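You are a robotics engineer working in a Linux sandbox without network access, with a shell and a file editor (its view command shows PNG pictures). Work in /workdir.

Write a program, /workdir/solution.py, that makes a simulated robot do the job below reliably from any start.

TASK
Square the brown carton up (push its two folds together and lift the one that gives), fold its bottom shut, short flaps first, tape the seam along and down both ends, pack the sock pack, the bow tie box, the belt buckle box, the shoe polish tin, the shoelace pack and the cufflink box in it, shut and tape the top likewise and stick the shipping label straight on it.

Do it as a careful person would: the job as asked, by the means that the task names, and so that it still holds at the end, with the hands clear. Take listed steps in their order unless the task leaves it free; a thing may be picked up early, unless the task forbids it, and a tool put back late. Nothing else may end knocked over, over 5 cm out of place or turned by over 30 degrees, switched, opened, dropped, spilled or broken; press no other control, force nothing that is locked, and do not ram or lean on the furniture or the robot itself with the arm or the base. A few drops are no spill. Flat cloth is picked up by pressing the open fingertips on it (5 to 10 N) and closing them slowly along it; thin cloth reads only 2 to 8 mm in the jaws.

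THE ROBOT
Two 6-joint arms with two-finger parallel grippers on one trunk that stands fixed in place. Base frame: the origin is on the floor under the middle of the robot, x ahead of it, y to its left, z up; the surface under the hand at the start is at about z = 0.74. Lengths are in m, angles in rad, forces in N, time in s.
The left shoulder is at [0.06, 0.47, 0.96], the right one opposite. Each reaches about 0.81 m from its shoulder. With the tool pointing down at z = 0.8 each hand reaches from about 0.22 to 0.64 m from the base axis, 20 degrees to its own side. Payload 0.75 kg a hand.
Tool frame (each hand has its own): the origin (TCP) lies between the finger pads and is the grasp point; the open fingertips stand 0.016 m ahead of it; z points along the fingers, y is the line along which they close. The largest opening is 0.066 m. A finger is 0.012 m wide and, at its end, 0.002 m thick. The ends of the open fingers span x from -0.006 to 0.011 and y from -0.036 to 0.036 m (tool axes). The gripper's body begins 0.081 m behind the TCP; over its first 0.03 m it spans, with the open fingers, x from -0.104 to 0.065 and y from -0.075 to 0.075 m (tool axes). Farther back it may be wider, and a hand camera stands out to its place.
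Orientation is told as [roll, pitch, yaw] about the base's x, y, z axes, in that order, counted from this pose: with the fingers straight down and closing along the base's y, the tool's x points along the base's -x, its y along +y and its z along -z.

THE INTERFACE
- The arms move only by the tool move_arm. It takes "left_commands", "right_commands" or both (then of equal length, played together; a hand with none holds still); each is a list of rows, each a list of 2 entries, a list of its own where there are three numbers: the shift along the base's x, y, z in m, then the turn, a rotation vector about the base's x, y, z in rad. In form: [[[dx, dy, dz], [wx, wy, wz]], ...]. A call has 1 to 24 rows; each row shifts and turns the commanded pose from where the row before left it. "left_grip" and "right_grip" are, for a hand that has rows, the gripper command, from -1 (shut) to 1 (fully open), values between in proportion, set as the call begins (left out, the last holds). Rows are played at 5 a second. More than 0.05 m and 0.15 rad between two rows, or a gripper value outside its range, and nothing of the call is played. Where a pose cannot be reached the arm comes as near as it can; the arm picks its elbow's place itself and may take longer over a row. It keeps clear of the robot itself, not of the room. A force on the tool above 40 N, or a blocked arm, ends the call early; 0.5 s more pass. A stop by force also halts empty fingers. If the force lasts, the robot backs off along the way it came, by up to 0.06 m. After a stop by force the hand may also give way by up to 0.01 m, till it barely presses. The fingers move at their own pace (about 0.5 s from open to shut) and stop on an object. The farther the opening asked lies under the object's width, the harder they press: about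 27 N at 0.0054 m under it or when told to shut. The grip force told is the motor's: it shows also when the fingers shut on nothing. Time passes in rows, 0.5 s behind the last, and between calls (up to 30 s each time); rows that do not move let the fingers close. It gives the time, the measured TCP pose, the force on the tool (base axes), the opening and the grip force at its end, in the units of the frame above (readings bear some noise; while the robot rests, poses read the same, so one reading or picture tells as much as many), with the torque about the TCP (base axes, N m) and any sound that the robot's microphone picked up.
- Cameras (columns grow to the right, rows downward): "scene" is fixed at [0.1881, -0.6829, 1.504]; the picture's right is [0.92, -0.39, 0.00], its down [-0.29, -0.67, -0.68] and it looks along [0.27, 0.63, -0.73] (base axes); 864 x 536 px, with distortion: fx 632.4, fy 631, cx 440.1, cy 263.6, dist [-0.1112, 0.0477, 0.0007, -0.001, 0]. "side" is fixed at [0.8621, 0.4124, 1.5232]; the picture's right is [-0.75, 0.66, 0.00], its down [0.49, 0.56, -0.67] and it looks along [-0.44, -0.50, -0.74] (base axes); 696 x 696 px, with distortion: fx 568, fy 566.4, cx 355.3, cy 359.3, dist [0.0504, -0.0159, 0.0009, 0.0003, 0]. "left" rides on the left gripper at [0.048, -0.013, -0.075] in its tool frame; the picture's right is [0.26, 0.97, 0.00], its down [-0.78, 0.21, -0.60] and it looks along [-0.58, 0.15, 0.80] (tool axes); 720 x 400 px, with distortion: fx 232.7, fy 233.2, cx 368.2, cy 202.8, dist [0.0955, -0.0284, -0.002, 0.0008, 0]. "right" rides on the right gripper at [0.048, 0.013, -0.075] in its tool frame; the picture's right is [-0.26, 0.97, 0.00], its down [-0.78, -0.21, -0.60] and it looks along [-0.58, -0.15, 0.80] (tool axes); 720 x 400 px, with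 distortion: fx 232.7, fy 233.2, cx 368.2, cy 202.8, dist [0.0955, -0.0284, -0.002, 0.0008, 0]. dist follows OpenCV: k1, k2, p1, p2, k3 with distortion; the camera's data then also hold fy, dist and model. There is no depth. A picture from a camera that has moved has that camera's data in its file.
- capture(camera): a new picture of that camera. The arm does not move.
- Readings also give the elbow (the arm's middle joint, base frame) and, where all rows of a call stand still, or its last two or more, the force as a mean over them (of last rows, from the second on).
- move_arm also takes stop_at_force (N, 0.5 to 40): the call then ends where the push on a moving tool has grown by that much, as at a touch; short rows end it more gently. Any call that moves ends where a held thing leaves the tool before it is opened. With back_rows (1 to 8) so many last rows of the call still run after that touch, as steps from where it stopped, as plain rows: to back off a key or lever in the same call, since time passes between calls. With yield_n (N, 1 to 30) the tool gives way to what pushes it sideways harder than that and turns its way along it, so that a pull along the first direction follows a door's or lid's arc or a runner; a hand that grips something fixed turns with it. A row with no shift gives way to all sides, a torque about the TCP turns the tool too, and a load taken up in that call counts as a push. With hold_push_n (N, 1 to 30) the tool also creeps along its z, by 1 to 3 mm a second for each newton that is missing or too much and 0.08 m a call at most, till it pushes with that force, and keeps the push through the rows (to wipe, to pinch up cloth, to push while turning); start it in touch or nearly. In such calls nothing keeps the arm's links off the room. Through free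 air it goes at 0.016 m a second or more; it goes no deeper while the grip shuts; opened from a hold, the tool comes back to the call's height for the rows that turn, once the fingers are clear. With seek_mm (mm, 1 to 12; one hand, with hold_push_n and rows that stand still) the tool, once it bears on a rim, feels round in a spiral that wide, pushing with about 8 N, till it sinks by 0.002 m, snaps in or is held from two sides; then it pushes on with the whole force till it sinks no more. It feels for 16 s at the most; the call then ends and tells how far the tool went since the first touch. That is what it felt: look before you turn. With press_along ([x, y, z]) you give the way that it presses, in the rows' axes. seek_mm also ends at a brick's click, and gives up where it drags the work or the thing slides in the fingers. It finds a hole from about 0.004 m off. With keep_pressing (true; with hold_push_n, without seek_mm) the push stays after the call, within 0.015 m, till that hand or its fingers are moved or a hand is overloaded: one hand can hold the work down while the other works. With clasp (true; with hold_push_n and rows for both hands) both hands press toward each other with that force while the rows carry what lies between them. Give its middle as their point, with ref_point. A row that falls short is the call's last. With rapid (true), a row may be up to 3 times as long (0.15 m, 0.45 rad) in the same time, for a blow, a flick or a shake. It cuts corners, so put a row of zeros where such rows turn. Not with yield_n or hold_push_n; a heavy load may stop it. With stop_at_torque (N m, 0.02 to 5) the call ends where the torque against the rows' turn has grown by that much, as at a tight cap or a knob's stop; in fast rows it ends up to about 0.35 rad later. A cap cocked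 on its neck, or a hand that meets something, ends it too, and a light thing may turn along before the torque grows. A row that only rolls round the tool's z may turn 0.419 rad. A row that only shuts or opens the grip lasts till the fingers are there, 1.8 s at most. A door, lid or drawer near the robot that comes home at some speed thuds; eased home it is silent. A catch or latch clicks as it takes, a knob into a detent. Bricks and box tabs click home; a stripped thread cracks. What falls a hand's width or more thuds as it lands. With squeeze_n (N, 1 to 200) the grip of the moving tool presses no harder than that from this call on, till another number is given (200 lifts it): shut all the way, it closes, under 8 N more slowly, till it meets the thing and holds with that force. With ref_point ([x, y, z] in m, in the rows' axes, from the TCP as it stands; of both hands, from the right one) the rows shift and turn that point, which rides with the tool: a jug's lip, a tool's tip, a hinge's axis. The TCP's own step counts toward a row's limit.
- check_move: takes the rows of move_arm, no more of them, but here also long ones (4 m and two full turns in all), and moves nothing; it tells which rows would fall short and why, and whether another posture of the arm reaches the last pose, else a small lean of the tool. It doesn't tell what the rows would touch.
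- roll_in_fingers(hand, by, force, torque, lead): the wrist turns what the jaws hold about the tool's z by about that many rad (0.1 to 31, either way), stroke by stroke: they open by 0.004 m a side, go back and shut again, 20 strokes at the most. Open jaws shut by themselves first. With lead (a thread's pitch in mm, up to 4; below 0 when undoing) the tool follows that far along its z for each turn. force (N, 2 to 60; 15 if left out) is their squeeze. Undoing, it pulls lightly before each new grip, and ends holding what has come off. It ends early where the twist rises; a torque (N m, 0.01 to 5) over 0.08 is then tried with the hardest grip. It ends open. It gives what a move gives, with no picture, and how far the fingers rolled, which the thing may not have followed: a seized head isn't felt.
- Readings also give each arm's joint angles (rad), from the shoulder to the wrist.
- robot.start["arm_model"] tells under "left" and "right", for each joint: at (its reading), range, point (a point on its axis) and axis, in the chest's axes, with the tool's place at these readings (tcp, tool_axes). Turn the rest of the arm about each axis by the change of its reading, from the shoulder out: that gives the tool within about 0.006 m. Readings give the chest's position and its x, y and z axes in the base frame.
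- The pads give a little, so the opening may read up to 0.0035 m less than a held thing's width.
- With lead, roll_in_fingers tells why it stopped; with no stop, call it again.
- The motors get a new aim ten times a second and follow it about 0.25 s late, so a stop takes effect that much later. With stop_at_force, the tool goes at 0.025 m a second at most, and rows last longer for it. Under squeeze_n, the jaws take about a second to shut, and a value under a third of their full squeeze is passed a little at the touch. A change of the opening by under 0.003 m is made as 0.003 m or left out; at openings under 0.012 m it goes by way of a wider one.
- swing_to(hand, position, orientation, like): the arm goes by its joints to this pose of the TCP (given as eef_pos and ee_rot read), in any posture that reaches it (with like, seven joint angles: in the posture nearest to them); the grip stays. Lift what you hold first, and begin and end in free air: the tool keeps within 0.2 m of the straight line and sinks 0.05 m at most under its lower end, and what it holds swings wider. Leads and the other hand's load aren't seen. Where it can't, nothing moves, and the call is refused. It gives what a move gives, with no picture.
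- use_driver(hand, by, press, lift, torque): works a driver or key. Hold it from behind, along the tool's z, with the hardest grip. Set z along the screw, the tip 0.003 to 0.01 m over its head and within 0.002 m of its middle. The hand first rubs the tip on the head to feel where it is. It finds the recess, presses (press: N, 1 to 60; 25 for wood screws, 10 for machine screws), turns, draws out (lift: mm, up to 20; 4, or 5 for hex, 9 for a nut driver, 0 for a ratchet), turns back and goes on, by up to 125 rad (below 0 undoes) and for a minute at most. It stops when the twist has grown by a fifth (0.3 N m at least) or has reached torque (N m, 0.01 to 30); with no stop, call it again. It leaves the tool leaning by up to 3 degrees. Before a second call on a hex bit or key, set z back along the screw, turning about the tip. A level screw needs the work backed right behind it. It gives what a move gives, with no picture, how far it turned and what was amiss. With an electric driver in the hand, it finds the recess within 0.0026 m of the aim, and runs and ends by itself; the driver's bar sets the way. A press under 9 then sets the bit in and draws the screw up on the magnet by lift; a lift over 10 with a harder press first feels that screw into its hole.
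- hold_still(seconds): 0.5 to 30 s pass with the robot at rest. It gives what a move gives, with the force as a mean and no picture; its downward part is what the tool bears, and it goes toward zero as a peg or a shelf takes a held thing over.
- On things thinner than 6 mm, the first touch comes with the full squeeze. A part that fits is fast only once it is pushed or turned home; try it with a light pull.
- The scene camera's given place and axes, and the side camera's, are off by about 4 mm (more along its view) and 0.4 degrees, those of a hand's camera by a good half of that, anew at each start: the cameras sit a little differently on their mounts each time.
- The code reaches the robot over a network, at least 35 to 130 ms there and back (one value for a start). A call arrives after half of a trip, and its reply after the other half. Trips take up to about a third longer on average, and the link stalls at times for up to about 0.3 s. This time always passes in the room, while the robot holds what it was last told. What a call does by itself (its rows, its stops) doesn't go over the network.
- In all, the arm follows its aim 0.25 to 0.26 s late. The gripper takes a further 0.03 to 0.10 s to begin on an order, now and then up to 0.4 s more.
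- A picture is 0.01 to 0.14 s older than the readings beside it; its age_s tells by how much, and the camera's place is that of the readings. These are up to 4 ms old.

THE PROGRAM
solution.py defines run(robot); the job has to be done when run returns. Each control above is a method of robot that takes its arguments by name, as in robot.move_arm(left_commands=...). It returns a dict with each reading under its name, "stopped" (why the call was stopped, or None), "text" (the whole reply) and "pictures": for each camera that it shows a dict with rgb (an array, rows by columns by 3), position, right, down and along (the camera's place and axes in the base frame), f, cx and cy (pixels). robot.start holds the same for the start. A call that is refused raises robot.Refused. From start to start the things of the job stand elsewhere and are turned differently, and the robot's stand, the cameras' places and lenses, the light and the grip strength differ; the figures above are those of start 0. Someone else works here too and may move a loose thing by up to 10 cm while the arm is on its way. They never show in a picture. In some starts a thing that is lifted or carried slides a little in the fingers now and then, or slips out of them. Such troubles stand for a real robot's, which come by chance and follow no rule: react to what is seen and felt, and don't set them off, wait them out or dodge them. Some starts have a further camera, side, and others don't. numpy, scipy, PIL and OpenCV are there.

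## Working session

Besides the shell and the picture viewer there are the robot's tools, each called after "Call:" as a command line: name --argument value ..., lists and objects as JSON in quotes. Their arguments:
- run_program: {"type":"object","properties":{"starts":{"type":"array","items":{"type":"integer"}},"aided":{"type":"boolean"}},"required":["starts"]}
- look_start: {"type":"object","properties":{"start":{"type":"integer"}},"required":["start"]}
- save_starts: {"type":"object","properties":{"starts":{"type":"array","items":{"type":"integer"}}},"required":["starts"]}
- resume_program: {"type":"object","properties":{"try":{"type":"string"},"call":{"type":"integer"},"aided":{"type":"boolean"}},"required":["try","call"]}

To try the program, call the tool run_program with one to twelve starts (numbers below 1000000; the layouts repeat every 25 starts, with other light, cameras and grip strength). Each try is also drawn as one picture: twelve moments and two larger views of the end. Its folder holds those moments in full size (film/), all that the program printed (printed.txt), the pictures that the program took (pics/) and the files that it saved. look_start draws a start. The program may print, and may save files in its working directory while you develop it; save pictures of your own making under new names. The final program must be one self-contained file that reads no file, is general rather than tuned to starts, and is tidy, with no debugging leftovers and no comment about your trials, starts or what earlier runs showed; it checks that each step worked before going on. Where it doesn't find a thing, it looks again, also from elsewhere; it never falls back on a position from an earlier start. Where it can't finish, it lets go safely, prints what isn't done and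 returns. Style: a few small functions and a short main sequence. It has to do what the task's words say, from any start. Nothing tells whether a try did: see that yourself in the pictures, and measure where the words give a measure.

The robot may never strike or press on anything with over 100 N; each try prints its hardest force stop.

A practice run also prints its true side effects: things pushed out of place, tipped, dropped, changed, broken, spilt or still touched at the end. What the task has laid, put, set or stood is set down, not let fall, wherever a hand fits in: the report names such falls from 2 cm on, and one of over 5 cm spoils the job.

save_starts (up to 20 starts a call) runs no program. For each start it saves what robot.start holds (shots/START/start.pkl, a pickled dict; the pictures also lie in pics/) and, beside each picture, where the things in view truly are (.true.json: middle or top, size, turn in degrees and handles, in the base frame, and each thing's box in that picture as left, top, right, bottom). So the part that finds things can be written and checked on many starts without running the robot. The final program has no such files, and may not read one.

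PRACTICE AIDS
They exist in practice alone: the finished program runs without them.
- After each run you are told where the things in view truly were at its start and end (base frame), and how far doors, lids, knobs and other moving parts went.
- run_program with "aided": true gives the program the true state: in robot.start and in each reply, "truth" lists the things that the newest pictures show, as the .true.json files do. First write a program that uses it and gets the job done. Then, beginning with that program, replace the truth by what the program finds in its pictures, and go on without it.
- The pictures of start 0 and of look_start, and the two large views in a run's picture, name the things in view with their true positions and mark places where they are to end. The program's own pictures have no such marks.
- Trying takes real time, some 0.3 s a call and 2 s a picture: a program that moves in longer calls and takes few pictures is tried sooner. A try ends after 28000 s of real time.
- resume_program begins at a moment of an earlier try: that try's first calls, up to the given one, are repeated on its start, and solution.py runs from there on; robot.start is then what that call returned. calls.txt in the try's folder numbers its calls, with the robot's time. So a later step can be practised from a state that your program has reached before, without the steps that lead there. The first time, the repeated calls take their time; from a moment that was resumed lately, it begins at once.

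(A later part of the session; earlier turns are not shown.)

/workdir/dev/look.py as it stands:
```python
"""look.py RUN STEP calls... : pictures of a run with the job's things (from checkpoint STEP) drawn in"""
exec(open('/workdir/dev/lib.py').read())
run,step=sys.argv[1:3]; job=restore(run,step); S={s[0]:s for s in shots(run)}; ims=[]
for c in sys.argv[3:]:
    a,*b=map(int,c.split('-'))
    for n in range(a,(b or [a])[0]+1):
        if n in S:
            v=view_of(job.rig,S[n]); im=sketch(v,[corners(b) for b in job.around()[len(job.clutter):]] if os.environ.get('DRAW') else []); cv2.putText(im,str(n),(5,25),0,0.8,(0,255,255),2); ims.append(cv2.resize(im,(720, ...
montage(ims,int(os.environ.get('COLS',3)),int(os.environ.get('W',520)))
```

View /workdir/v/m.png

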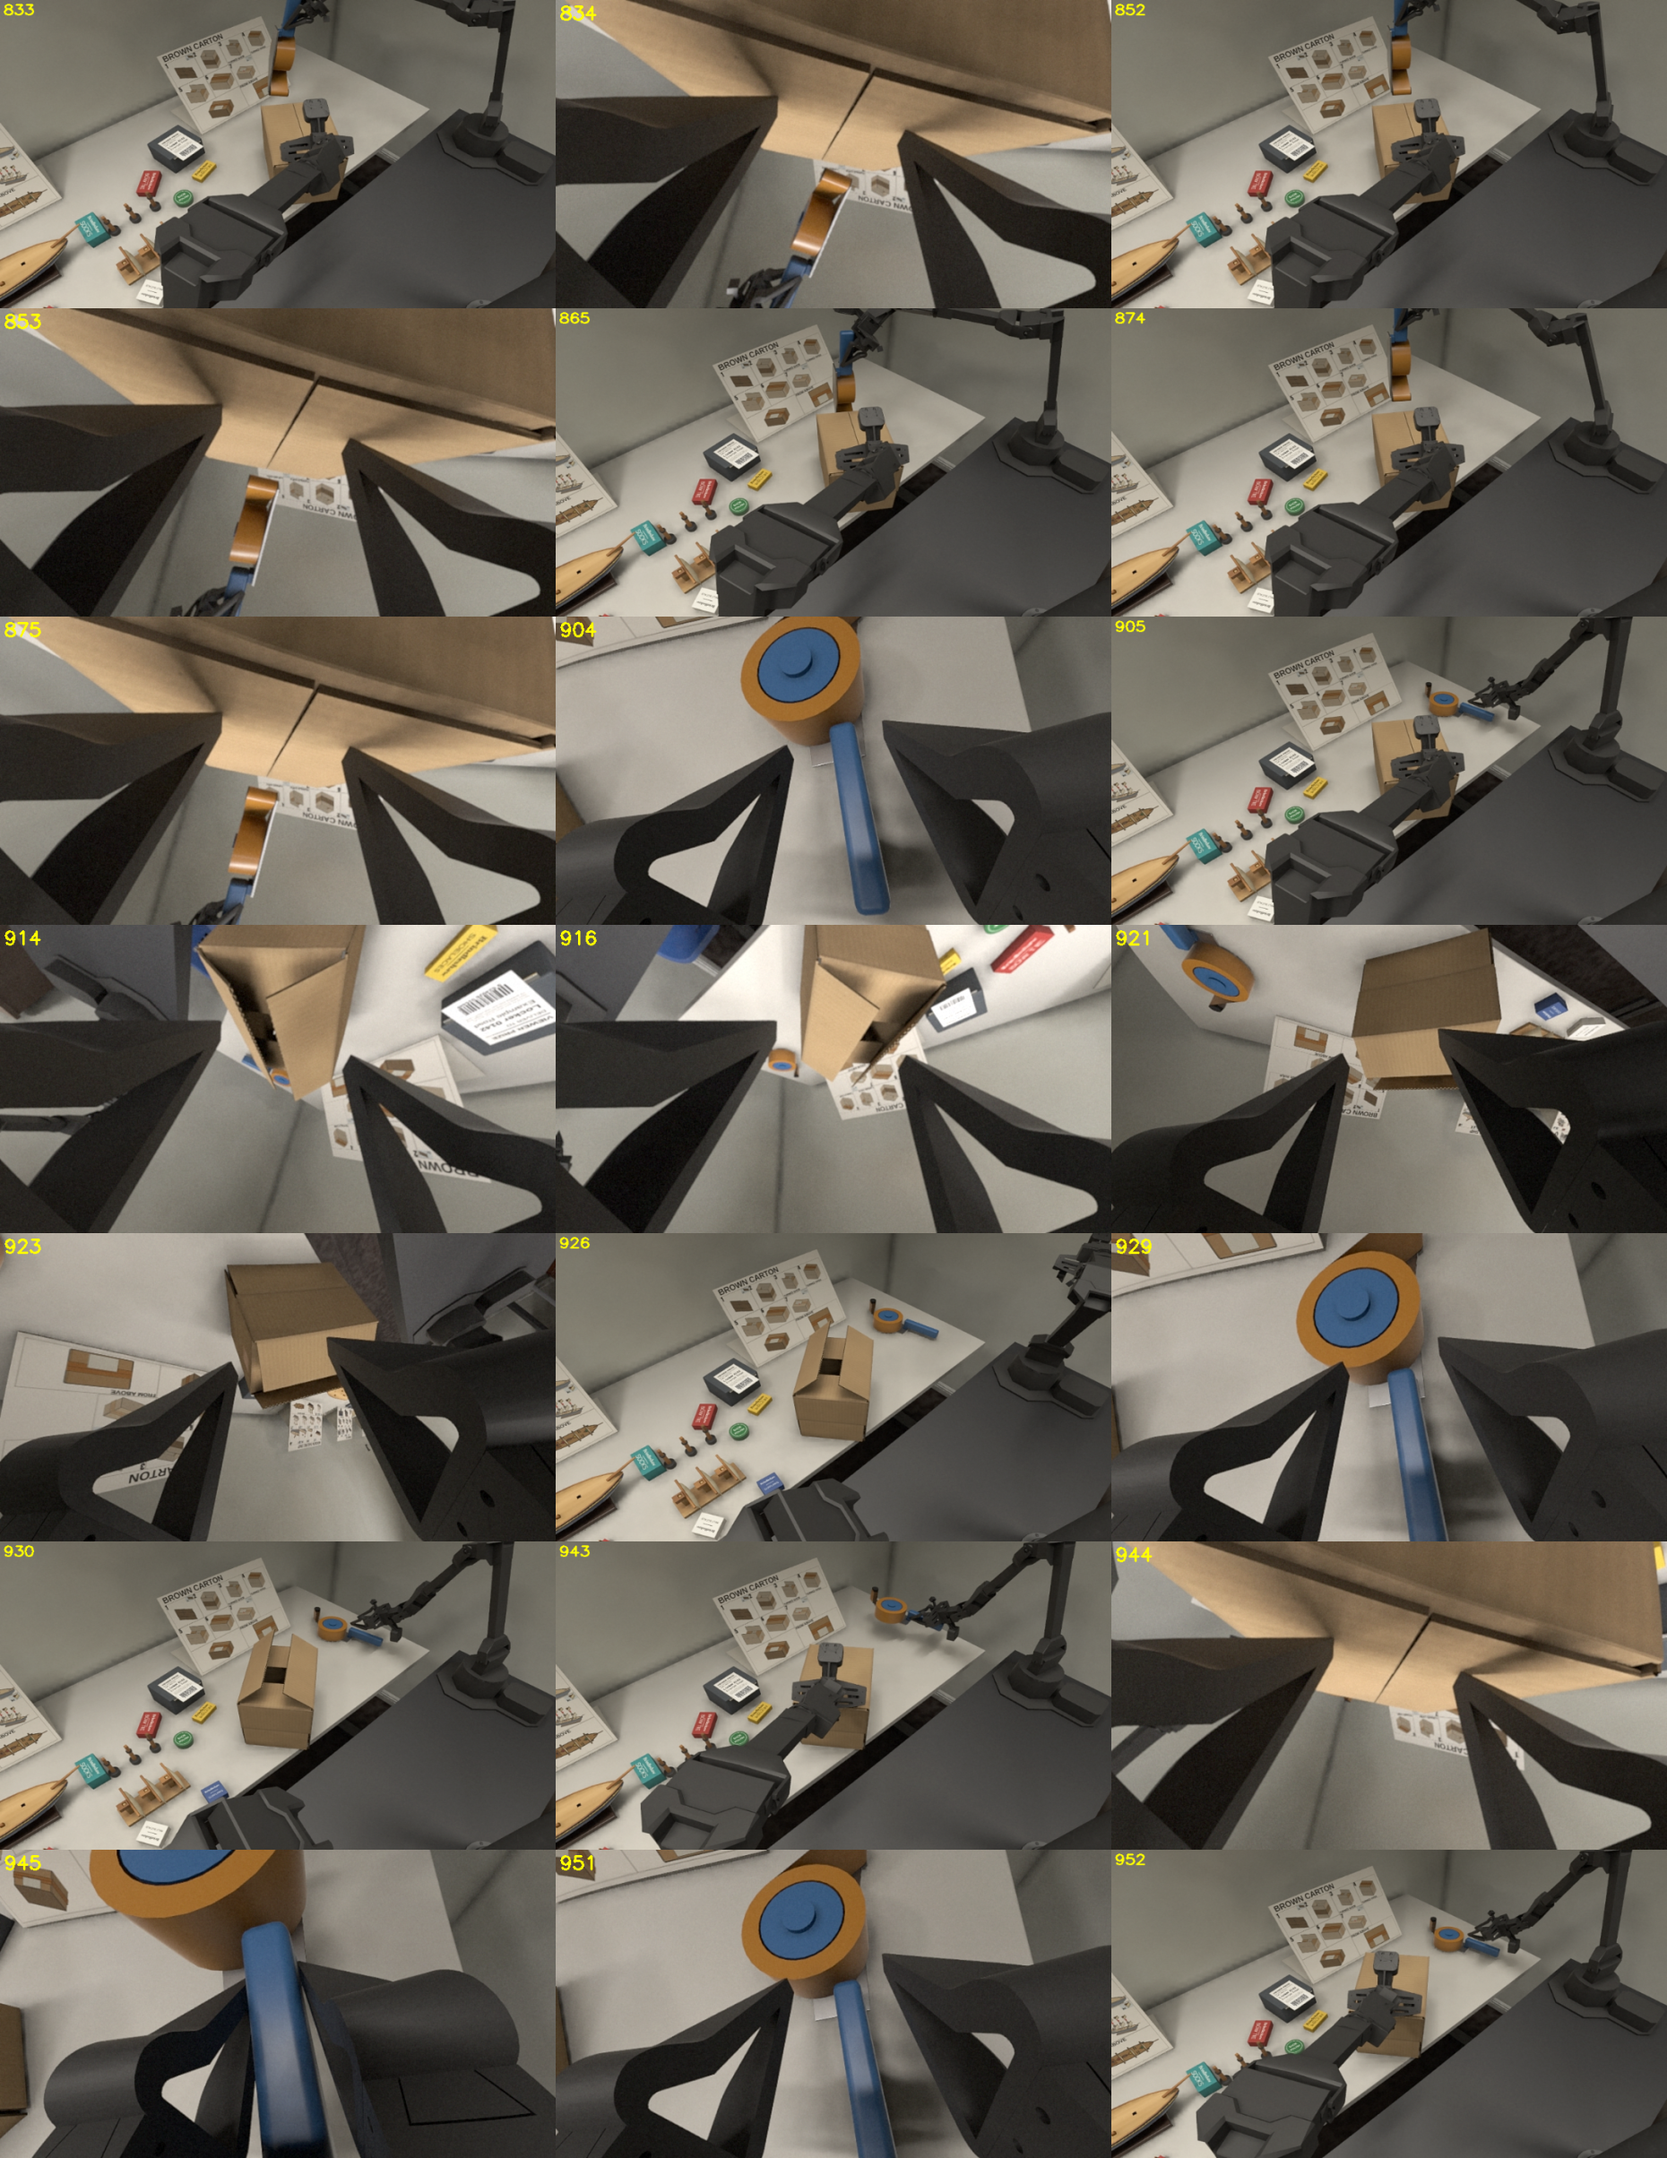

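```bash
cd /workdir; ./rows 078_start1 165 179 | grep -v capture; ./rows 078_start1 200 207| grep -v capture; ./rows 078_start1 256 262| grep -v capture;  ./rows 078_start1 384 403| grep -v capture; echo; ./rows 078_start0 231 243 | grep -v capture
```

```text
165 m r at [.521 -.503 .913] err [-5 5 0] w .066 F [-9.5, .6, -.6]
166 m r at [.536 -.346 .828] err [-5 4 -1] w .066 F [-11.1, -1.6, 1.9]
## 169 box 156272 L .91 1s [.481 -.173] 18.3 c2 [0 0 0 0] ERR [-1 -3 0] -.7 | ([.455, -.09, .742], -71.0, 0) wall 2 bot 0 0 0 0 top 0 0 0 .
## 169 moved False
170 m l at [.409 .041 .76] err [-4 2 0] w .0 F [-1.7, 1.1, 4.2]
170 m r at [.538 -.346 .77] err [-4 4 0] w .066 F [-.2, 1.3, 4.2]
171 m l at [.414 .042 .76] err [2 2 0] w .0 F [-8.3, 7.7, 2.6]
171 m r at [.544 -.354 .77] err [2 -4 1] w .066 F [-8.8, -1.8, 1.9]
172 m l at [.414 .04 .76] err [2 0 0] w .0 F [7.9, -8.2, -5.6]
172 m r at [.543 -.352 .77] err [1 -2 0] w .066 F [2.3, -.2, 2.4]
173 m l at [.411 .04 .759] err [-1 0 -1] w .0 F [6.1, -6.2, -4.5]
173 m r at [.54 -.35 .767] err [-2 0 -3] w .066 F [4.1, -.5, .8]
174 m l at [.414 .031 .753] err [-2 0 0] w .0 F [-7.5, 9.6, 4.1]
174 m r at [.536 -.339 .765] err [-2 -1 -3] w .066 F [5.0, -.4, .9]
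175 m l at [.412 .031 .753] err [-3 -1 0] push [2.8 -8.5 -1.] w .0 F [-4.7, 9.2, .3]
175 m r at [.534 -.336 .764] err [-4 3 -3] push [-3.1 9.5 -.1] w .066 F [6.0, -7.9, 1.6]
176 m l at [.412 .032 .753] err [-3 0 -1] push [6.2 -18.8 -1.] w .0 F [-6.2, 18.1, -.2]
176 m r at [.534 -.335 .764] err [-4 4 -3] push [-6.9 2.9 -.3] w .0661 F [8.7, -19.4, 3.7]
177 m l at [.412 .032 .753] err [-3 0 -1] push [6.2 -18.8 -1.] w .0 F [-.4, 2.8, .3]
177 m r at [.534 -.335 .764] err [-4 3 -12] push [-6.9 2.9 -.8] w .066 F [-3.7, -.6, .1]
 !! 177 ['stopped in row 1 (right hand): the arm was blocked; the commanded pose is now the measured one']
178 m r at [.55 -.371 .826] err [4 2 12] w .066 F [-.8, .8, -4.9]
179 s l at [.417 .031 .765] err [-1 1 1] w .0 F [-2.0, 1.2, -4.9]
200 m l at [.406 .043 .761] err [-6 -1 0] w .0 F [-.8, .0, 3.8]
200 m r at [.535 -.343 .77] err [-3 4 0] w .066 F [.9, .2, 4.2]
201 m l at [.416 .046 .76] err [4 2 0] w .0 F [-9.0, 8.0, 4.1]
201 m r at [.54 -.35 .77] err [2 -3 1] w .066 F [-11.4, -1.8, 2.0]
202 m l at [.412 .044 .759] err [0 0 -1] w .0 F [-4.8, 5.8, 2.8]
202 m r at [.539 -.348 .769] err [0 -1 -1] w .066 F [3.4, 1.0, 1.5]
203 m l at [.41 .043 .76] err [-1 -1 -1] w .0 F [-8.4, 6.6, 3.4]
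203 m r at [.536 -.347 .768] err [-2 0 -1] w .066 F [8.4, 1.6, -5.4]
204 m l at [.415 .036 .754] err [0 0 1] w .0 F [-7.7, 1.2, 3.7]
204 m r at [.532 -.336 .766] err [-3 -1 -1] w .066 F [4.7, -.4, -3.7]
205 m l at [.413 .036 .754] err [-1 0 1] push [2.8 -8.6 -1.] w .0 F [-.4, 7.2, -.4]
205 m r at [.531 -.332 .766] err [-4 3 -2] push [-3.1 9.5 -.1] w .066 F [12.4, -7.3, -2.3]
206 m l at [.413 .036 .754] err [-1 0 1] push [6.1 -18.8 -1.] w .0 F [-2.4, 12.7, -1.9]
206 m r at [.531 -.332 .766] err [-4 4 -2] push [-6.8 2.9 -.3] w .0661 F [12.9, -18.2, -4.4]
207 m l at [.413 .036 .754] err [-1 0 1] push [6.1 -18.8 -1.] w .0 F [.6, -.1, -.6]
207 m r at [.53 -.333 .766] err [-4 2 -10] push [-6.8 2.9 -.8] w .066 F [-2.7, -1.3, .9]
 !! 207 ['stopped in row 1 (right hand): the arm was blocked; the commanded pose is now the measured one']
256 m l at [.407 .049 .763] err [-3 2 3] w .0 F [1.3, -1.9, 4.8]
256 m r at [.534 -.341 .774] err [-3 2 1] w .066 F [2.1, -.1, 3.3]
257 m l at [.411 .048 .758] err [1 1 -2] w .0 F [-8.5, 6.2, 3.8]
257 m r at [.537 -.346 .772] err [0 -3 0] w .066 F [-1.5, -1.9, 2.0]
258 m l at [.412 .048 .761] err [2 0 1] w .0 F [5.5, -5.1, -5.6]
258 m r at [.538 -.344 .773] err [1 -1 1] w .066 F [-11.8, -2.8, 3.2]
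259 m l at [.409 .048 .759] err [-1 1 -1] w .0 F [9.1, -8.1, -6.2]
259 m r at [.537 -.342 .77] err [0 1 -2] w .066 F [13.4, 1.8, -4.2]
260 m l at [.411 .039 .753] err [-2 0 0] w .0 F [-7.5, 8.7, 3.6]
260 m r at [.532 -.331 .767] err [-2 1 -3] w .066 F [11.0, .8, -4.0]
261 m l at [.41 .039 .753] err [-2 0 0] push [2.8 -8.6 -1.] w .0 F [-3.3, 8.4, -.3]
261 m r at [.531 -.328 .767] err [-3 4 -3] push [-3.1 9.5 -.1] w .066 F [11.8, -6.8, -2.5]
262 m l at [.41 .039 .754] err [-2 0 0] push [6.1 -18.8 -1.] w .0 F [-1.0, 1.8, 1.0]
262 m r at [.532 -.327 .767] err [-2 4 -3] push [-6.8 2.9 -.3] w .066 F [5.5, .6, -1.3]
 !! 262 ['stopped in row 3 (right hand): the arm was blocked (hand on something outside); the commanded pose is now the measured one']
384 m l at [.407 .062 .763] err [-3 2 3] w .0 F [-1.4, .1, 3.6]
384 m r at [.529 -.331 .771] err [-3 2 2] w .066 F [.9, 1.8, 3.2]
385 m l at [.41 .058 .76] err [0 -2 -1] w .0 F [-8.0, 7.5, 2.6]
385 m r at [.532 -.333 .769] err [1 0 0] w .066 F [-11.2, -1.5, 2.0]
386 m l at [.41 .06 .758] err [0 1 -2] w .0 F [8.4, -8.1, -6.0]
386 m r at [.531 -.335 .768] err [0 -2 -1] w .066 F [13.1, 2.4, -4.5]
387 m l at [.408 .061 .759] err [-2 1 -1] w .0 F [-2.3, .2, -4.8]
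387 m r at [.531 -.333 .77] err [0 -1 0] w .066 F [2.2, -.1, -4.8]
388 m l at [.413 .052 .756] err [0 1 3] w .0 F [-7.3, 8.9, 3.7]
388 m r at [.527 -.321 .769] err [-1 1 2] w .066 F [3.9, -.3, 1.1]
389 m l at [.412 .051 .756] err [0 0 3] push [2.7 -8.6 -1.] w .0 F [-6.2, 1.5, .9]
389 m r at [.527 -.318 .769] err [-1 3 2] push [-3. 9.6 -.1] w .066 F [4.8, -8.4, 2.5]
390 m l at [.397 .025 .764] err [-16 -26 11] push [5.9 -18.9 -1.] w .0 F [-.9, .9, -5.2]
390 m r at [.496 -.244 .77] err [-31 77 3] push [-6.5 21. -.3] w .066 F [2.0, 1.6, 1.7]
391 m l at [.397 .025 .765] err [-15 -26 12] push [5.8 -18.9 -1.] w .0 F [-1.4, 1.0, -5.5]
391 m r at [.497 -.249 .777] err [-31 72 1] push [-6.5 21. -.8] w .066 F [7.5, 3.6, -4.6]
392 m l at [.398 .025 .766] err [-15 -26 12] push [5.8 -18.9 -1.] w .0 F [-.5, 1.0, -5.0]
392 m r at [.497 -.25 .791] err [-30 69 1] push [-6.5 21. -1.6] w .066 F [3.3, 1.2, -4.9]
393 m l at [.402 .028 .766] err [-10 -24 13] push [4.2 -13.6 -1.] w .0 F [3.5, -2.2, -2.9]
393 m r at [.501 -.258 .817] err [-24 54 -2] push [-4.7 15.1 -2.3] w .066 F [-.9, .0, -5.5]
394 m l at [.407 .034 .764] err [-6 -17 11] push [2.6 -8.3 -1.] w .0 F [3.4, -3.4, -1.6]
394 m r at [.504 -.26 .855] err [-15 32 -2] push [-2.9 9.3 -2.5] w .066 F [.0, .6, -6.2]
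395 m l at [.41 .039 .763] err [-3 -13 10] push [1.5 -4.8 -1.] w .0 F [1.1, -2.5, 1.3]
395 m r at [.5 -.246 .887] err [-10 17 -2] push [-1.7 5.4 -2.1] w .066 F [-.1, -.3, -5.5]
396 m l at [.411 .042 .762] err [-1 -9 8] push [1. -3.1 -1.] w .0 F [1.7, -4.5, .8]
396 m r at [.492 -.215 .912] err [-7 12 0] push [-1.1 3.4 -1.8] w .066 F [-1.8, -1.0, -5.5]
397 m l at [.411 .042 .761] err [-1 -9 8] push [.7 -2.2 -1.] w .0 F [3.2, -4.7, 1.9]
397 m r at [.485 -.196 .921] err [-6 7 0] push [-.8 2.5 -1.5] w .066 F [-11.5, -7.2, -1.6]
398 m r at [.475 -.181 .907] err [-14 15 -16] push [-1.8 5.7 -11.] w .066 F [-6.5, -5.4, .3]
399 m l at [.375 .171 .925] err [-2 3 1] w .0 F [6.9, -6.5, -1.4]
400 m l at [.135 .765 1.028] err [-1 -1 2] w .0 F [3.8, 4.9, 3.9]
401 m r at [.466 -.153 .907] err [-11 5 -20] push [-.9 2.9 -12.] w .066 F [-11.9, -9.7, -2.1]
402 m r at [.45 -.087 .906] err [-7 5 -8] push [-.6 1.9 -5.] w .066 F [-1.5, -11.3, -.3]
403 m r at [.437 -.043 .875] err [-7 4 -7] push [-.6 1.9 -5.] w .066 F [-1.2, -9.6, .6]

231 m l at [.476 .055 .763] err [-4 -1 3] w .0 F [-1.6, 6.6, 3.8]
231 m r at [.473 -.353 .768] err [-5 1 -1] w .066 F [2.5, 1.3, 3.7]
232 m l at [.482 .057 .76] err [2 1 0] w .0 F [-9.9, 6.8, 3.3]
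232 m r at [.479 -.357 .768] err [1 -2 -1] w .066 F [-9.1, -1.6, 3.0]
233 m l at [.481 .056 .761] err [0 0 0] w .0 F [-8.2, 5.8, 3.5]
233 m r at [.479 -.354 .77] err [1 0 0] w .066 F [1.2, 3.3, -4.6]
234 m l at [.482 .059 .757] err [2 3 -3] w .0 F [11.6, -7.4, -5.3]
234 m r at [.479 -.356 .77] err [1 -2 0] w .066 F [1.2, .6, -5.8]
235 m l at [.483 .048 .754] err [3 1 1] w .0 F [-1.5, 9.0, 4.2]
235 m r at [.478 -.344 .768] err [0 -2 1] w .066 F [-8.6, -2.1, 2.6]
236 m l at [.481 .047 .754] err [1 -1 1] push [-0. -9. -1.] w .0 F [4.4, 3.2, -.6]
236 m r at [.478 -.341 .768] err [0 1 1] push [0. 10. -.1] w .066 F [-9.1, -11.8, 2.0]
237 m l at [.481 .047 .754] err [1 0 1] push [-.1 -19.8 -1.] w .0 F [2.6, 15.9, -.6]
237 m r at [.479 -.34 .769] err [1 3 1] push [.1 22. -.3] w .0661 F [-3.0, -19.3, .7]
238 m l at [.481 .047 .754] err [1 0 1] push [-.1 -19.8 -1.] w .0 F [1.7, 18.3, -.3]
238 m r at [.478 -.339 .779] err [0 3 3] push [.1 22. -.8] w .0661 F [1.3, -2.3, -5.5]
239 m l at [.481 .047 .754] err [1 0 1] push [-.1 -19.7 -1.] w .0 F [1.6, 19.0, -.6]
239 m r at [.478 -.337 .794] err [0 3 4] push [.1 21.9 -1.6] w .0661 F [.4, -19.8, -5.1]
240 m l at [.481 .047 .754] err [1 0 1] push [-.1 -14.2 -1.] w .0 F [11.4, 6.5, .2]
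240 m r at [.478 -.331 .821] err [-1 2 2] push [.1 15.8 -2.3] w .066 F [-1.4, -15.0, -3.1]
241 m l at [.481 .047 .754] err [1 0 1] push [-0. -8.7 -1.] w .0 F [7.2, 1.6, -.8]
241 m r at [.477 -.312 .859] err [-1 0 2] push [0. 9.7 -2.5] w .066 F [-1.3, -1.2, -3.1]
242 m l at [.481 .047 .754] err [1 0 1] push [-0. -5.1 -1.] w .0 F [8.3, -1.6, 1.0]
242 m r at [.478 -.284 .892] err [0 -2 4] push [0. 5.6 -2.1] w .066 F [.1, -5.9, -1.6]
243 m l at [.481 .047 .754] err [1 0 1] push [-0. -3.2 -1.] w .0 F [-3.7, 6.2, 1.4]
243 m r at [.481 -.251 .915] err [2 -6 3] push [0. 3.6 -1.8] w .066 F [-9.9, -9.9, 4.9]
```

```bash
cd /workdir; ./rows 078_start1 88 160 | grep -v capture | grep -E 'push|##|!!' | cut -c1-130; COLS=3 W=620 python3 dev/look.py 078_start1 1 109 144 160 255 456 627
```

```text
## 90 set_down True bow tie box 0s
## 92 bow tie box True .81 .1s [.457 .154 .191] ERR [-1 -4] -1
## 93 put_aside True bow tie box 3s
99 m r at [.436 -.059 .764] err [-2 1 -2] push [-0. -0. -5.] w .0 F [-7.3, -9.9, 9.4]
100 m r at [.437 -.058 .764] err [-1 1 0] push [-0. -0. -5.] w .0 F [-8.4, -1.4, 11.3]
101 m r at [.436 -.058 .764] err [16 -13 0] push [-0. -0. -5.] w .0 F [-2.6, -1.7, 9.3]
## 102 slide True 0s
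## 109 box 109463 L .95 1s [.502 -.178] 24.6 c2 [0 0 0 0] ERR [-1 -2 0] -.4 | ([.467, -.099, .742], -65.0, 0) wall 2 bot 0 0 0 -0 
114 m r at [.437 -.057 .764] err [-1 1 -2] push [-0. -0. -5.] w .0 F [-6.8, -9.3, 5.1]
115 m r at [.439 -.055 .764] err [1 3 0] push [-0. -0. -5.] w .0 F [-3.1, -2.5, 7.9]
116 m r at [.434 -.055 .765] err [14 -10 0] push [-0. -0. -5.] w .0 F [.8, -5.7, 6.7]
## 117 slide True 0s
## 124 box 109126 L .94 1s [.499 -.175] 24.7 c2 [0 0 0 0] ERR [-1 -3 0] -.3 | ([.465, -.095, .742], -65.0, 0) wall 2 bot 0 0 0 -0 
131 m r at [.549 -.304 .763] err [-2 0 -3] push [-0. -0. -5.] w .0 F [-9.4, -1.8, 1.8]
132 m r at [.552 -.303 .763] err [1 1 0] push [-0. -0. -5.] w .0 F [-1.4, -3.5, 12.7]
133 m r at [.535 -.307 .764] err [4 -2 0] push [-0. -0. -5.] w .0 F [1.1, .8, -.2]
134 m r at [.514 -.307 .764] err [2 -2 0] push [-0. -0. -5.] w .0 F [1.2, 1.2, -.8]
## 135 slide True 0s
## 144 box 102682 L .94 1s [.493 -.167] 13.1 c2 [0 0 0 0] ERR [-1 -3 0] .1 | ([.475, -.081, .742], -77.0, 0) wall 2 bot 0 0 0 0 to
149 m r at [.453 -.036 .764] err [-2 1 -2] push [-0. -0. -5.] w .0 F [-7.6, -1.4, 9.1]
150 m r at [.455 -.035 .764] err [-1 1 0] push [-0. -0. -5.] w .0 F [-8.5, -11.2, 11.9]
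151 m r at [.445 -.043 .764] err [8 -3 0] push [-0. -0. -5.] w .0 F [7.9, 9.9, 1.8]
152 m r at [.425 -.049 .765] err [5 -5 0] push [-0. -0. -5.] w .0 F [7.9, 8.1, .6]
## 153 slide True 0s
## 160 box 113361 L .92 1s [.481 -.173] 18.4 c2 [0 0 0 0] ERR [-1 -3 0] -.6 | ([.455, -.09, .742], -71.0, 0) wall 2 bot 0 0 0 0 to
```

View /workdir/v/m.png

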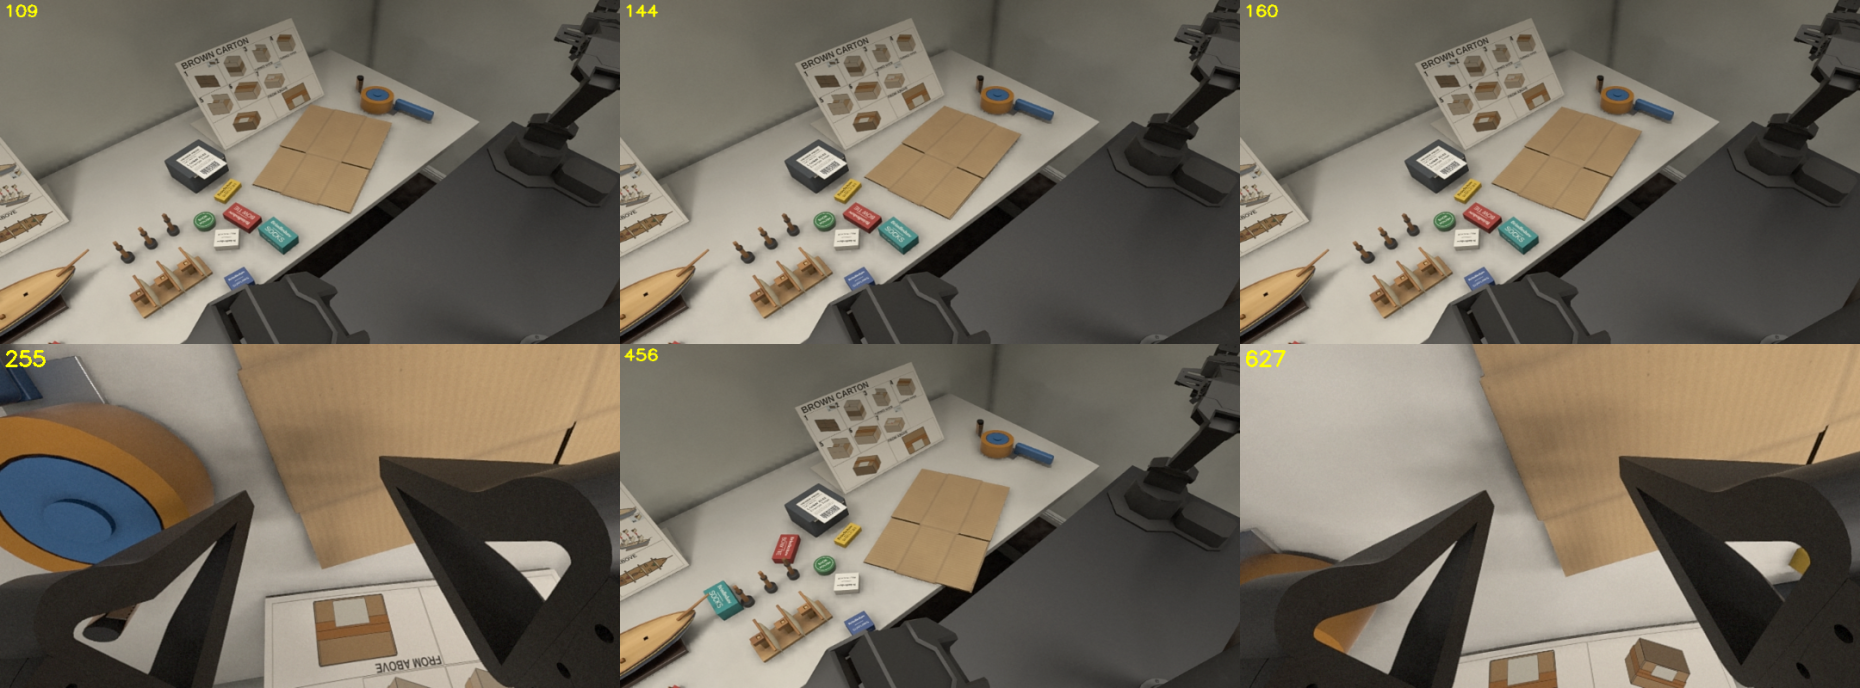

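```bash
cd /workdir && ls && wc -l src/*.py && cat src/a_geometry.py src/b_arm.py
```

```text
__pycache__
dev
dry
lg
ls2
mk
pics
rows
runs
shots
solution.py
src
start0
sub.py
v
   44 src/a_geometry.py
  151 src/b_arm.py
   78 src/c_plan.py
  144 src/d_vision.py
  100 src/e_things.py
   87 src/f_survey.py
  136 src/g_goods.py
  107 src/h_square.py
   53 src/i_flaps.py
  113 src/j_tape.py
   43 src/k_label.py
   26 src/z_main.py
 1082 total
"""Set up a folding carton, tape its bottom, pack it, tape its top and label it.

Poses are pairs (position, axes) in the base frame, solids are triples (middle, axes, half sizes), and a place is
x, y and a heading on the table. Both arms and the cameras are first calibrated on the flat carton's outline.
"""
import contextlib
import copy
import cv2
import numpy as np
from scipy import ndimage
from scipy.optimize import least_squares, minimize
from scipy.spatial.transform import Rotation
SECTION='Geometry'
X,Y,Z=np.eye(3); NO_PUSH=np.zeros(3); DOWN=np.diag([-1.,1,-1]); TABLE=0.74; rad=np.radians
class Trouble(Exception):
    """Something that keeps a step from being done."""
class Unreachable(Trouble):
    """A pose or a way that an arm cannot take."""
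def rx(a): c,s=np.cos(a),np.sin(a); return np.array([[1,0,0],[0,c,-s],[0,s,c]])
def ry(a): c,s=np.cos(a),np.sin(a); return np.array([[c,0,s],[0,1,0],[-s,0,c]])
def rz(a): c,s=np.cos(a),np.sin(a); return np.array([[c,-s,0],[s,c,0],[0,0,1]])
def rv(vector): return Rotation.from_rotvec(vector).as_matrix()
def turn_of(M): return Rotation.from_matrix(M).as_rotvec()
def norm(v): return np.linalg.norm(v,axis=-1)
def unit(v): return np.asarray(v,float)/norm(v)
def ramp(x,zero,one): return np.clip((x-zero)/(one-zero),0,1)
def wrap(angle,period=2*np.pi): return (angle+period/2)%period-period/2
def spot(place,height=0): return np.array([place[0],place[1],TABLE+height])
def tool(z,y):
    """Axes with the given z and a y as near as may be to the given one."""
    z=unit(z); y=unit(y-z*np.dot(y,z)); return np.column_stack([np.cross(y,z),y,z])
def up(pose,height): return pose[0]+Z*height,pose[1]
def block(low,high): return np.add(low,high)/2,np.eye(3),np.subtract(high,low)/2
def corners(solid): return solid[0]+CORNERS*solid[2]@solid[1].T
def stack(solids): return tuple(np.array(part) for part in zip(*solids))
def gaps(spheres,stacked):
    """Distance of each sphere (x, y, z, radius) from each of the stacked solids."""
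    middles,axes,halves=stacked; out=np.abs(np.einsum('sbi,bij->sbj',spheres[:,None,:3]-middles,axes))-halves
    return norm(np.maximum(out,0))+np.minimum(out.max(2),0)-spheres[:,3:]
def footing(solid,others):
    """Distance of a solid's footprint from some upright solids."""
    grid=np.array([[x,y,0] for x in np.linspace(-1,1,5) for y in np.linspace(-1,1,5)]); points=spot(solid[0],0.003)+grid*solid[2]@solid[1].T
    return gaps(np.column_stack([points,np.zeros(len(points))]),stack(others)).min()
SECTION='The arms'
SIDE={'left':-1,'right':1}; UPPER_ARM=np.array([0.05955,0,0.3]); FOREARM=0.3; WRIST=0.1997; FLANGE=np.array([[0,0,1.],[0,1,0],[-1,0,0]])
LOW=np.array([-3.054,-1.815,0.035,-3.054,-1.833,-3.054]); HIGH=np.array([3.054,1.222,3.107,3.054,2.199,3.054])
PARK=np.array([-1.3,-0.6,2.35,0,0.7,0])
NOTE='How far each joint trails its aim through friction (rad) and gives under load (rad per N m).'
FRICTION=np.array([5.,13,10,5,3,7])*0.001; GIVE=np.array([12.5,6,4,13,7,20])*0.001; MOST_BIAS=GIVE*[5,6,4,1.5,2,0.5]
def shoulder(hand): return np.array([0.06,-0.47*SIDE[hand],0.96])
def chain(hand,q):
    """The tool's pose, and a point on each joint's axis with that axis."""
    side=SIDE[hand]; base=shoulder(hand); A=rz(side*q[0]); B=A@ry(q[1]); C=B@ry(q[2]-np.pi/2); D=C@rx(side*q[3]); E=D@ry(q[4]); F=E@rx(side*q[5])
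    elbow=base+B@UPPER_ARM; wrist=elbow+C[:,0]*FOREARM; axes=[side*A[:,2],A[:,1],B[:,1],side*C[:,0],D[:,1],side*E[:,0]]
    return wrist+F[:,0]*WRIST,F@FLANGE,np.array([base,base,elbow,wrist,wrist,wrist]),np.array(axes)
def inverse(hand,p,M,near):
    """The joints for a tool pose, with the wrist flipped the way that is nearer to `near`."""
    side=SIDE[hand]; wrist=p-M[:,2]*WRIST-shoulder(hand); upper=norm(UPPER_ARM); far=min(norm(wrist),upper+FOREARM-0.0001)
    crook=np.arctan2(UPPER_ARM[0],UPPER_ARM[2]); inner=np.arccos(np.clip((upper**2+far**2-FOREARM**2)/(2*upper*far),-1,1))
    yaw=np.arctan2(wrist[1],wrist[0]); lift=np.arctan2(norm(wrist[:2]),wrist[2])-inner-crook
    elbow=np.pi-np.arccos((upper**2+FOREARM**2-far**2)/(2*upper*FOREARM))+crook
    W=(rz(yaw)@ry(lift+elbow-np.pi/2)).T@M@FLANGE.T; bend=np.arccos(np.clip(W[0,0],-1,1))
    both=[np.array([side*yaw,lift,elbow,side*np.arctan2(k*W[1,0],-k*W[2,0]),k*bend,side*np.arctan2(k*W[0,1],k*W[0,2])]) for k in (1,-1)]
    return min(both,key=lambda q:np.abs(q-near).sum())
def told_pose(reply,hand): return np.array(reply[hand+'_eef_pos']),Rotation.from_euler('xyz',reply[hand+'_ee_rot']).as_matrix()@DOWN
class Arm:
    """One soft arm: where it is meant to be (q), how it is off (errors), and what it holds and pushes with."""
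    def __init__(s,name,reply):
        s.name=name; s.errors=np.zeros(18); s.grip=1; s.halt(reply); s.let_go()
    def read(s,reply): return inverse(s.name,*told_pose(reply,s.name),np.delete(reply[s.name+'_joint angles'],2))
    def halt(s,reply):
        """Take up from wherever the arm has been stopped."""
        s.q=s.read(reply); s.sent=told_pose(reply,s.name); s.in_step=False; s.way=np.zeros(6); s.pushed=NO_PUSH; s.relax()
    def relax(s): s.push=NO_PUSH; s.give=np.zeros(3); s.bias=np.zeros(6)
    def let_go(s): s.held=np.zeros((0,4)); s.lever=np.zeros(3); s.load=np.zeros(3),0; s.widest=1
    def pose(s,q=None,errors=None):
        """The tool's true pose; the errors are the joints' offsets and the shoulder's shift and turn."""
        errors=s.errors if errors is None else errors; p,M=chain(s.name,(s.q if q is None else q)+errors[:6])[:2]; base=shoulder(s.name); B=rv(errors[9:12])
        return base+B@(p-base)+errors[6:9],B@M
    def solve(s,pose,near):
        base=shoulder(s.name); B=rv(s.errors[9:12]).T
        q=inverse(s.name,base+B@(pose[0]-s.errors[6:9]-base),B@pose[1],near+s.errors[:6])-s.errors[:6]
        if (q<LOW+0.03).any() or (q>HIGH-0.03).any() or q[2]<0.5: raise Unreachable(f'the {s.name} hand cannot reach {pose[0].round(2)}')
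        return q
    def follow(s,pose,last):
        """Joints for a pose close by; where the wrist is straight they give up a little of its turn."""
        try:
            q=s.solve(pose,last)
            if np.abs(q-last).max()<0.3: return q
        except Unreachable:
            if abs(last[4])>0.3: raise
        q=last
        for _ in range(7):
            p,M=s.pose(q); points,axes=chain(s.name,q+s.errors[:6])[2:]; miss=pose[0]-p; twist=turn_of(pose[1]@M.T)
            J=np.vstack([np.cross(axes,p-points).T*1000,axes.T*60,np.eye(6)*3])
            q=np.clip(q+np.linalg.lstsq(J,np.r_[miss*1000,twist*60,(last-q)*3],rcond=None)[0],LOW+0.03,HIGH-0.03)
        if norm(miss)>0.002 or norm(twist)>0.06: raise Unreachable(f'the {s.name} hand cannot pass {pose[0].round(2)}')
        return q
    def track(s,poses,step=0.03,q=None):
        """Joints along straight lines through the poses."""
        q=s.q if q is None else q; path=[]
        for (p,M),goal in zip([s.pose(q)]+poses,poses):
            shift=goal[0]-p; turn=turn_of(goal[1]@M.T); n=int(max(norm(shift)/step,norm(turn)/0.1))+1
            for k in range(1,n+1): q=s.follow((p+shift*k/n,rv(turn*k/n)@M),q); path.append(q)
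        return path
    def can_track(s,poses):
        try: return bool(s.track(poses))
        except Unreachable: return False
    def sweep(s,goal): return list(np.linspace(s.q,goal,int(np.abs(goal-s.q).max()/0.1)+2)[1:])
    def aim(s,q,part=1):
        """The pose to command so that the arm comes to q in spite of friction, weight and its push."""
        s.way=np.clip(s.way+(q-s.q)/0.002,-1,1); s.q=q; p,M,points,axes=chain(s.name,q); force=s.pushed*(1-part)+s.push*part
        if part==1: s.pushed=s.push
        def torque(at,force): return np.cross(axes,p+M@at-points)@force
        lead=torque(-0.1*Z,Z)*[0,0.055,0,0.16,0.12,0]+GIVE*(torque(s.load[0],Z*s.load[1])+torque(s.lever,force))
        return chain(s.name,np.clip(q+FRICTION*s.way+s.bias+lead,LOW+0.005,HIGH-0.005))[:2]
class Rig:
    """The robot with both its arms. Moves take each hand's way under that hand's name."""
    def __init__(s,robot):
        s.robot=robot; s.reply=robot.start; s.arms={hand:Arm(hand,s.reply) for hand in SIDE}; s.left,s.right=s.arms.values(); s.scene_errors=np.zeros(6)
    def call(s,name,**arguments):
        s.reply=getattr(s.robot,name)(**arguments); return s.reply
    def other(s,arm): return s.left if arm is s.right else s.right
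    def at(s,arm): return arm.pose(arm.read(s.reply))
    def width(s,arm): return s.reply[arm.name+'_width']
    def wait(s,seconds): s.call('hold_still',seconds=seconds)
    def play(s,**paths):
        """Go through lists of joints; tells whether nothing stopped the arms."""
        n=max(map(len,paths.values())); rows={hand:[] for hand in paths}
        for k in range(n):
            steps={}
            for hand,path in paths.items():
                arm=s.arms[hand]; p,M=arm.aim(path[min(k,len(path)-1)],(k+1)/n); steps[hand]=np.array([p-arm.sent[0],turn_of(M@arm.sent[1].T)]); arm.sent=p,M
            parts=int(max((norm(step)/[0.049,0.148]).max() for step in steps.values()))+1
            for hand,step in steps.items(): rows[hand]+=[(step/parts).tolist()]*parts
        for k in range(0,len(rows[hand]),24):
            reply=s.call('move_arm',**{hand+'_commands':rows[hand][k:k+24] for hand in paths},**{hand+'_grip':s.arms[hand].grip for hand in paths})
            if reply['stopped'] or 'out of reach' in reply['text']:
                for hand in paths: s.arms[hand].halt(reply)
                return False
        return True
    def grip(s,arm,grip):
        """Move the fingers and return their opening."""
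        arm.grip=grip; s.play(**{arm.name:[arm.q]*5}); return s.width(arm)
    def go(s,step=0.015,**ways):
        """Go straight to a pose, or through a list of poses."""
        return s.play(**{hand:s.arms[hand].track(way if isinstance(way,list) else [way],step) for hand,way in ways.items()})
    def settle(s,*arms,within=0.002):
        """Make up for what the resting arms are off."""
        for _ in range(3):
            todo={}
            for arm in arms:
                lag=arm.q-arm.read(s.reply); (p,M),(p_now,M_now)=arm.pose(),s.at(arm); big=np.abs(lag)>0.0015
                if norm(p-p_now)>within or norm(turn_of(M@M_now.T))>5*within:
                    arm.bias+=np.clip(lag,-0.03,0.03)*big; arm.way=np.where(big&(arm.way*lag<0),0.7*np.sign(lag),arm.way); todo[arm.name]=[arm.q]
            if not todo or not s.play(**todo): return
    def servo(s,**ways):
        """Go through lists of steps (pose, push, normal), a call each, making up for what the soft joints have lagged.
        Where a normal is given the hand keeps its push along it and finds its own place.
        Tells whether all went through, with no stop and no jaws pried open."""
        for steps in zip(*ways.values()):
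            steps={s.arms[hand]:step for hand,step in zip(ways,steps)}
            for arm,step in steps.items(): arm.push=step[1]
            if not s.go(0.012,**{arm.name:(step[0][0]+arm.give,step[0][1]) for arm,step in steps.items()}): return False
            for arm,((p,M),_,*normals) in steps.items():
                p_now,M_now=s.at(arm)
                for normal in normals:
                    arm.give=np.clip(arm.give+normal*(normal@(p_now-p-arm.give+(M_now-M)@arm.lever)),-0.02,0.02); arm.q=arm.follow((p+arm.give,M),arm.q)
                lag=arm.q-arm.read(s.reply); arm.bias=np.clip(arm.bias+0.7*lag*(np.abs(lag)>0.0015),-MOST_BIAS,MOST_BIAS)
                if s.width(arm)>arm.widest: return False
        return True
    def steer(s,**ways):
        """Servo through poses in free air."""
        return s.servo(**{hand:[(pose,NO_PUSH) for pose in way] for hand,way in ways.items()})
    def swing(s,arm,q):
        """Let the robot itself take an arm to these joints, which also brings the commanded pose back in step."""
        before=arm.q; p,M=arm.aim(q); angles=Rotation.from_matrix(M@DOWN.T).as_euler('xyz')
        try: reply=s.call('swing_to',hand=arm.name,position=p.tolist(),orientation=angles.tolist(),like=np.insert(q,2,0).tolist())
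        except s.robot.Refused: arm.q=before; return s.play(**{arm.name:arm.sweep(q)})
        arm.sent=p,M; arm.in_step=True
        if reply['stopped']: arm.halt(reply)
        return arm.in_step
    def slew(s,arm,goal):
        """Straight move of the joints; rows cannot pass a straight wrist, so that stretch is swung."""
        path=arm.sweep(goal); least=0.12 if min(arm.q[4],goal[4])>0.12 else 0.3
        while path:
            bent=[abs(q[4])>least for q in path]
            if bent[0] and abs(arm.q[4])>least and arm.in_step: n=(bent+[False]).index(False); fine=s.play(**{arm.name:path[:n]})
            else: n=min((bent+[True]).index(True)+1,len(path),10); fine=s.swing(arm,path[n-1])
            if not fine: return False
            if np.abs(arm.read(s.reply)-arm.q).max()>0.5 and abs(arm.q[4])>0.12: arm.halt(s.reply); return False
            path=path[n:]
        return True
    def shoot(s,name): return View(s,name,s.robot.capture(camera=name)['pictures'][name])
```

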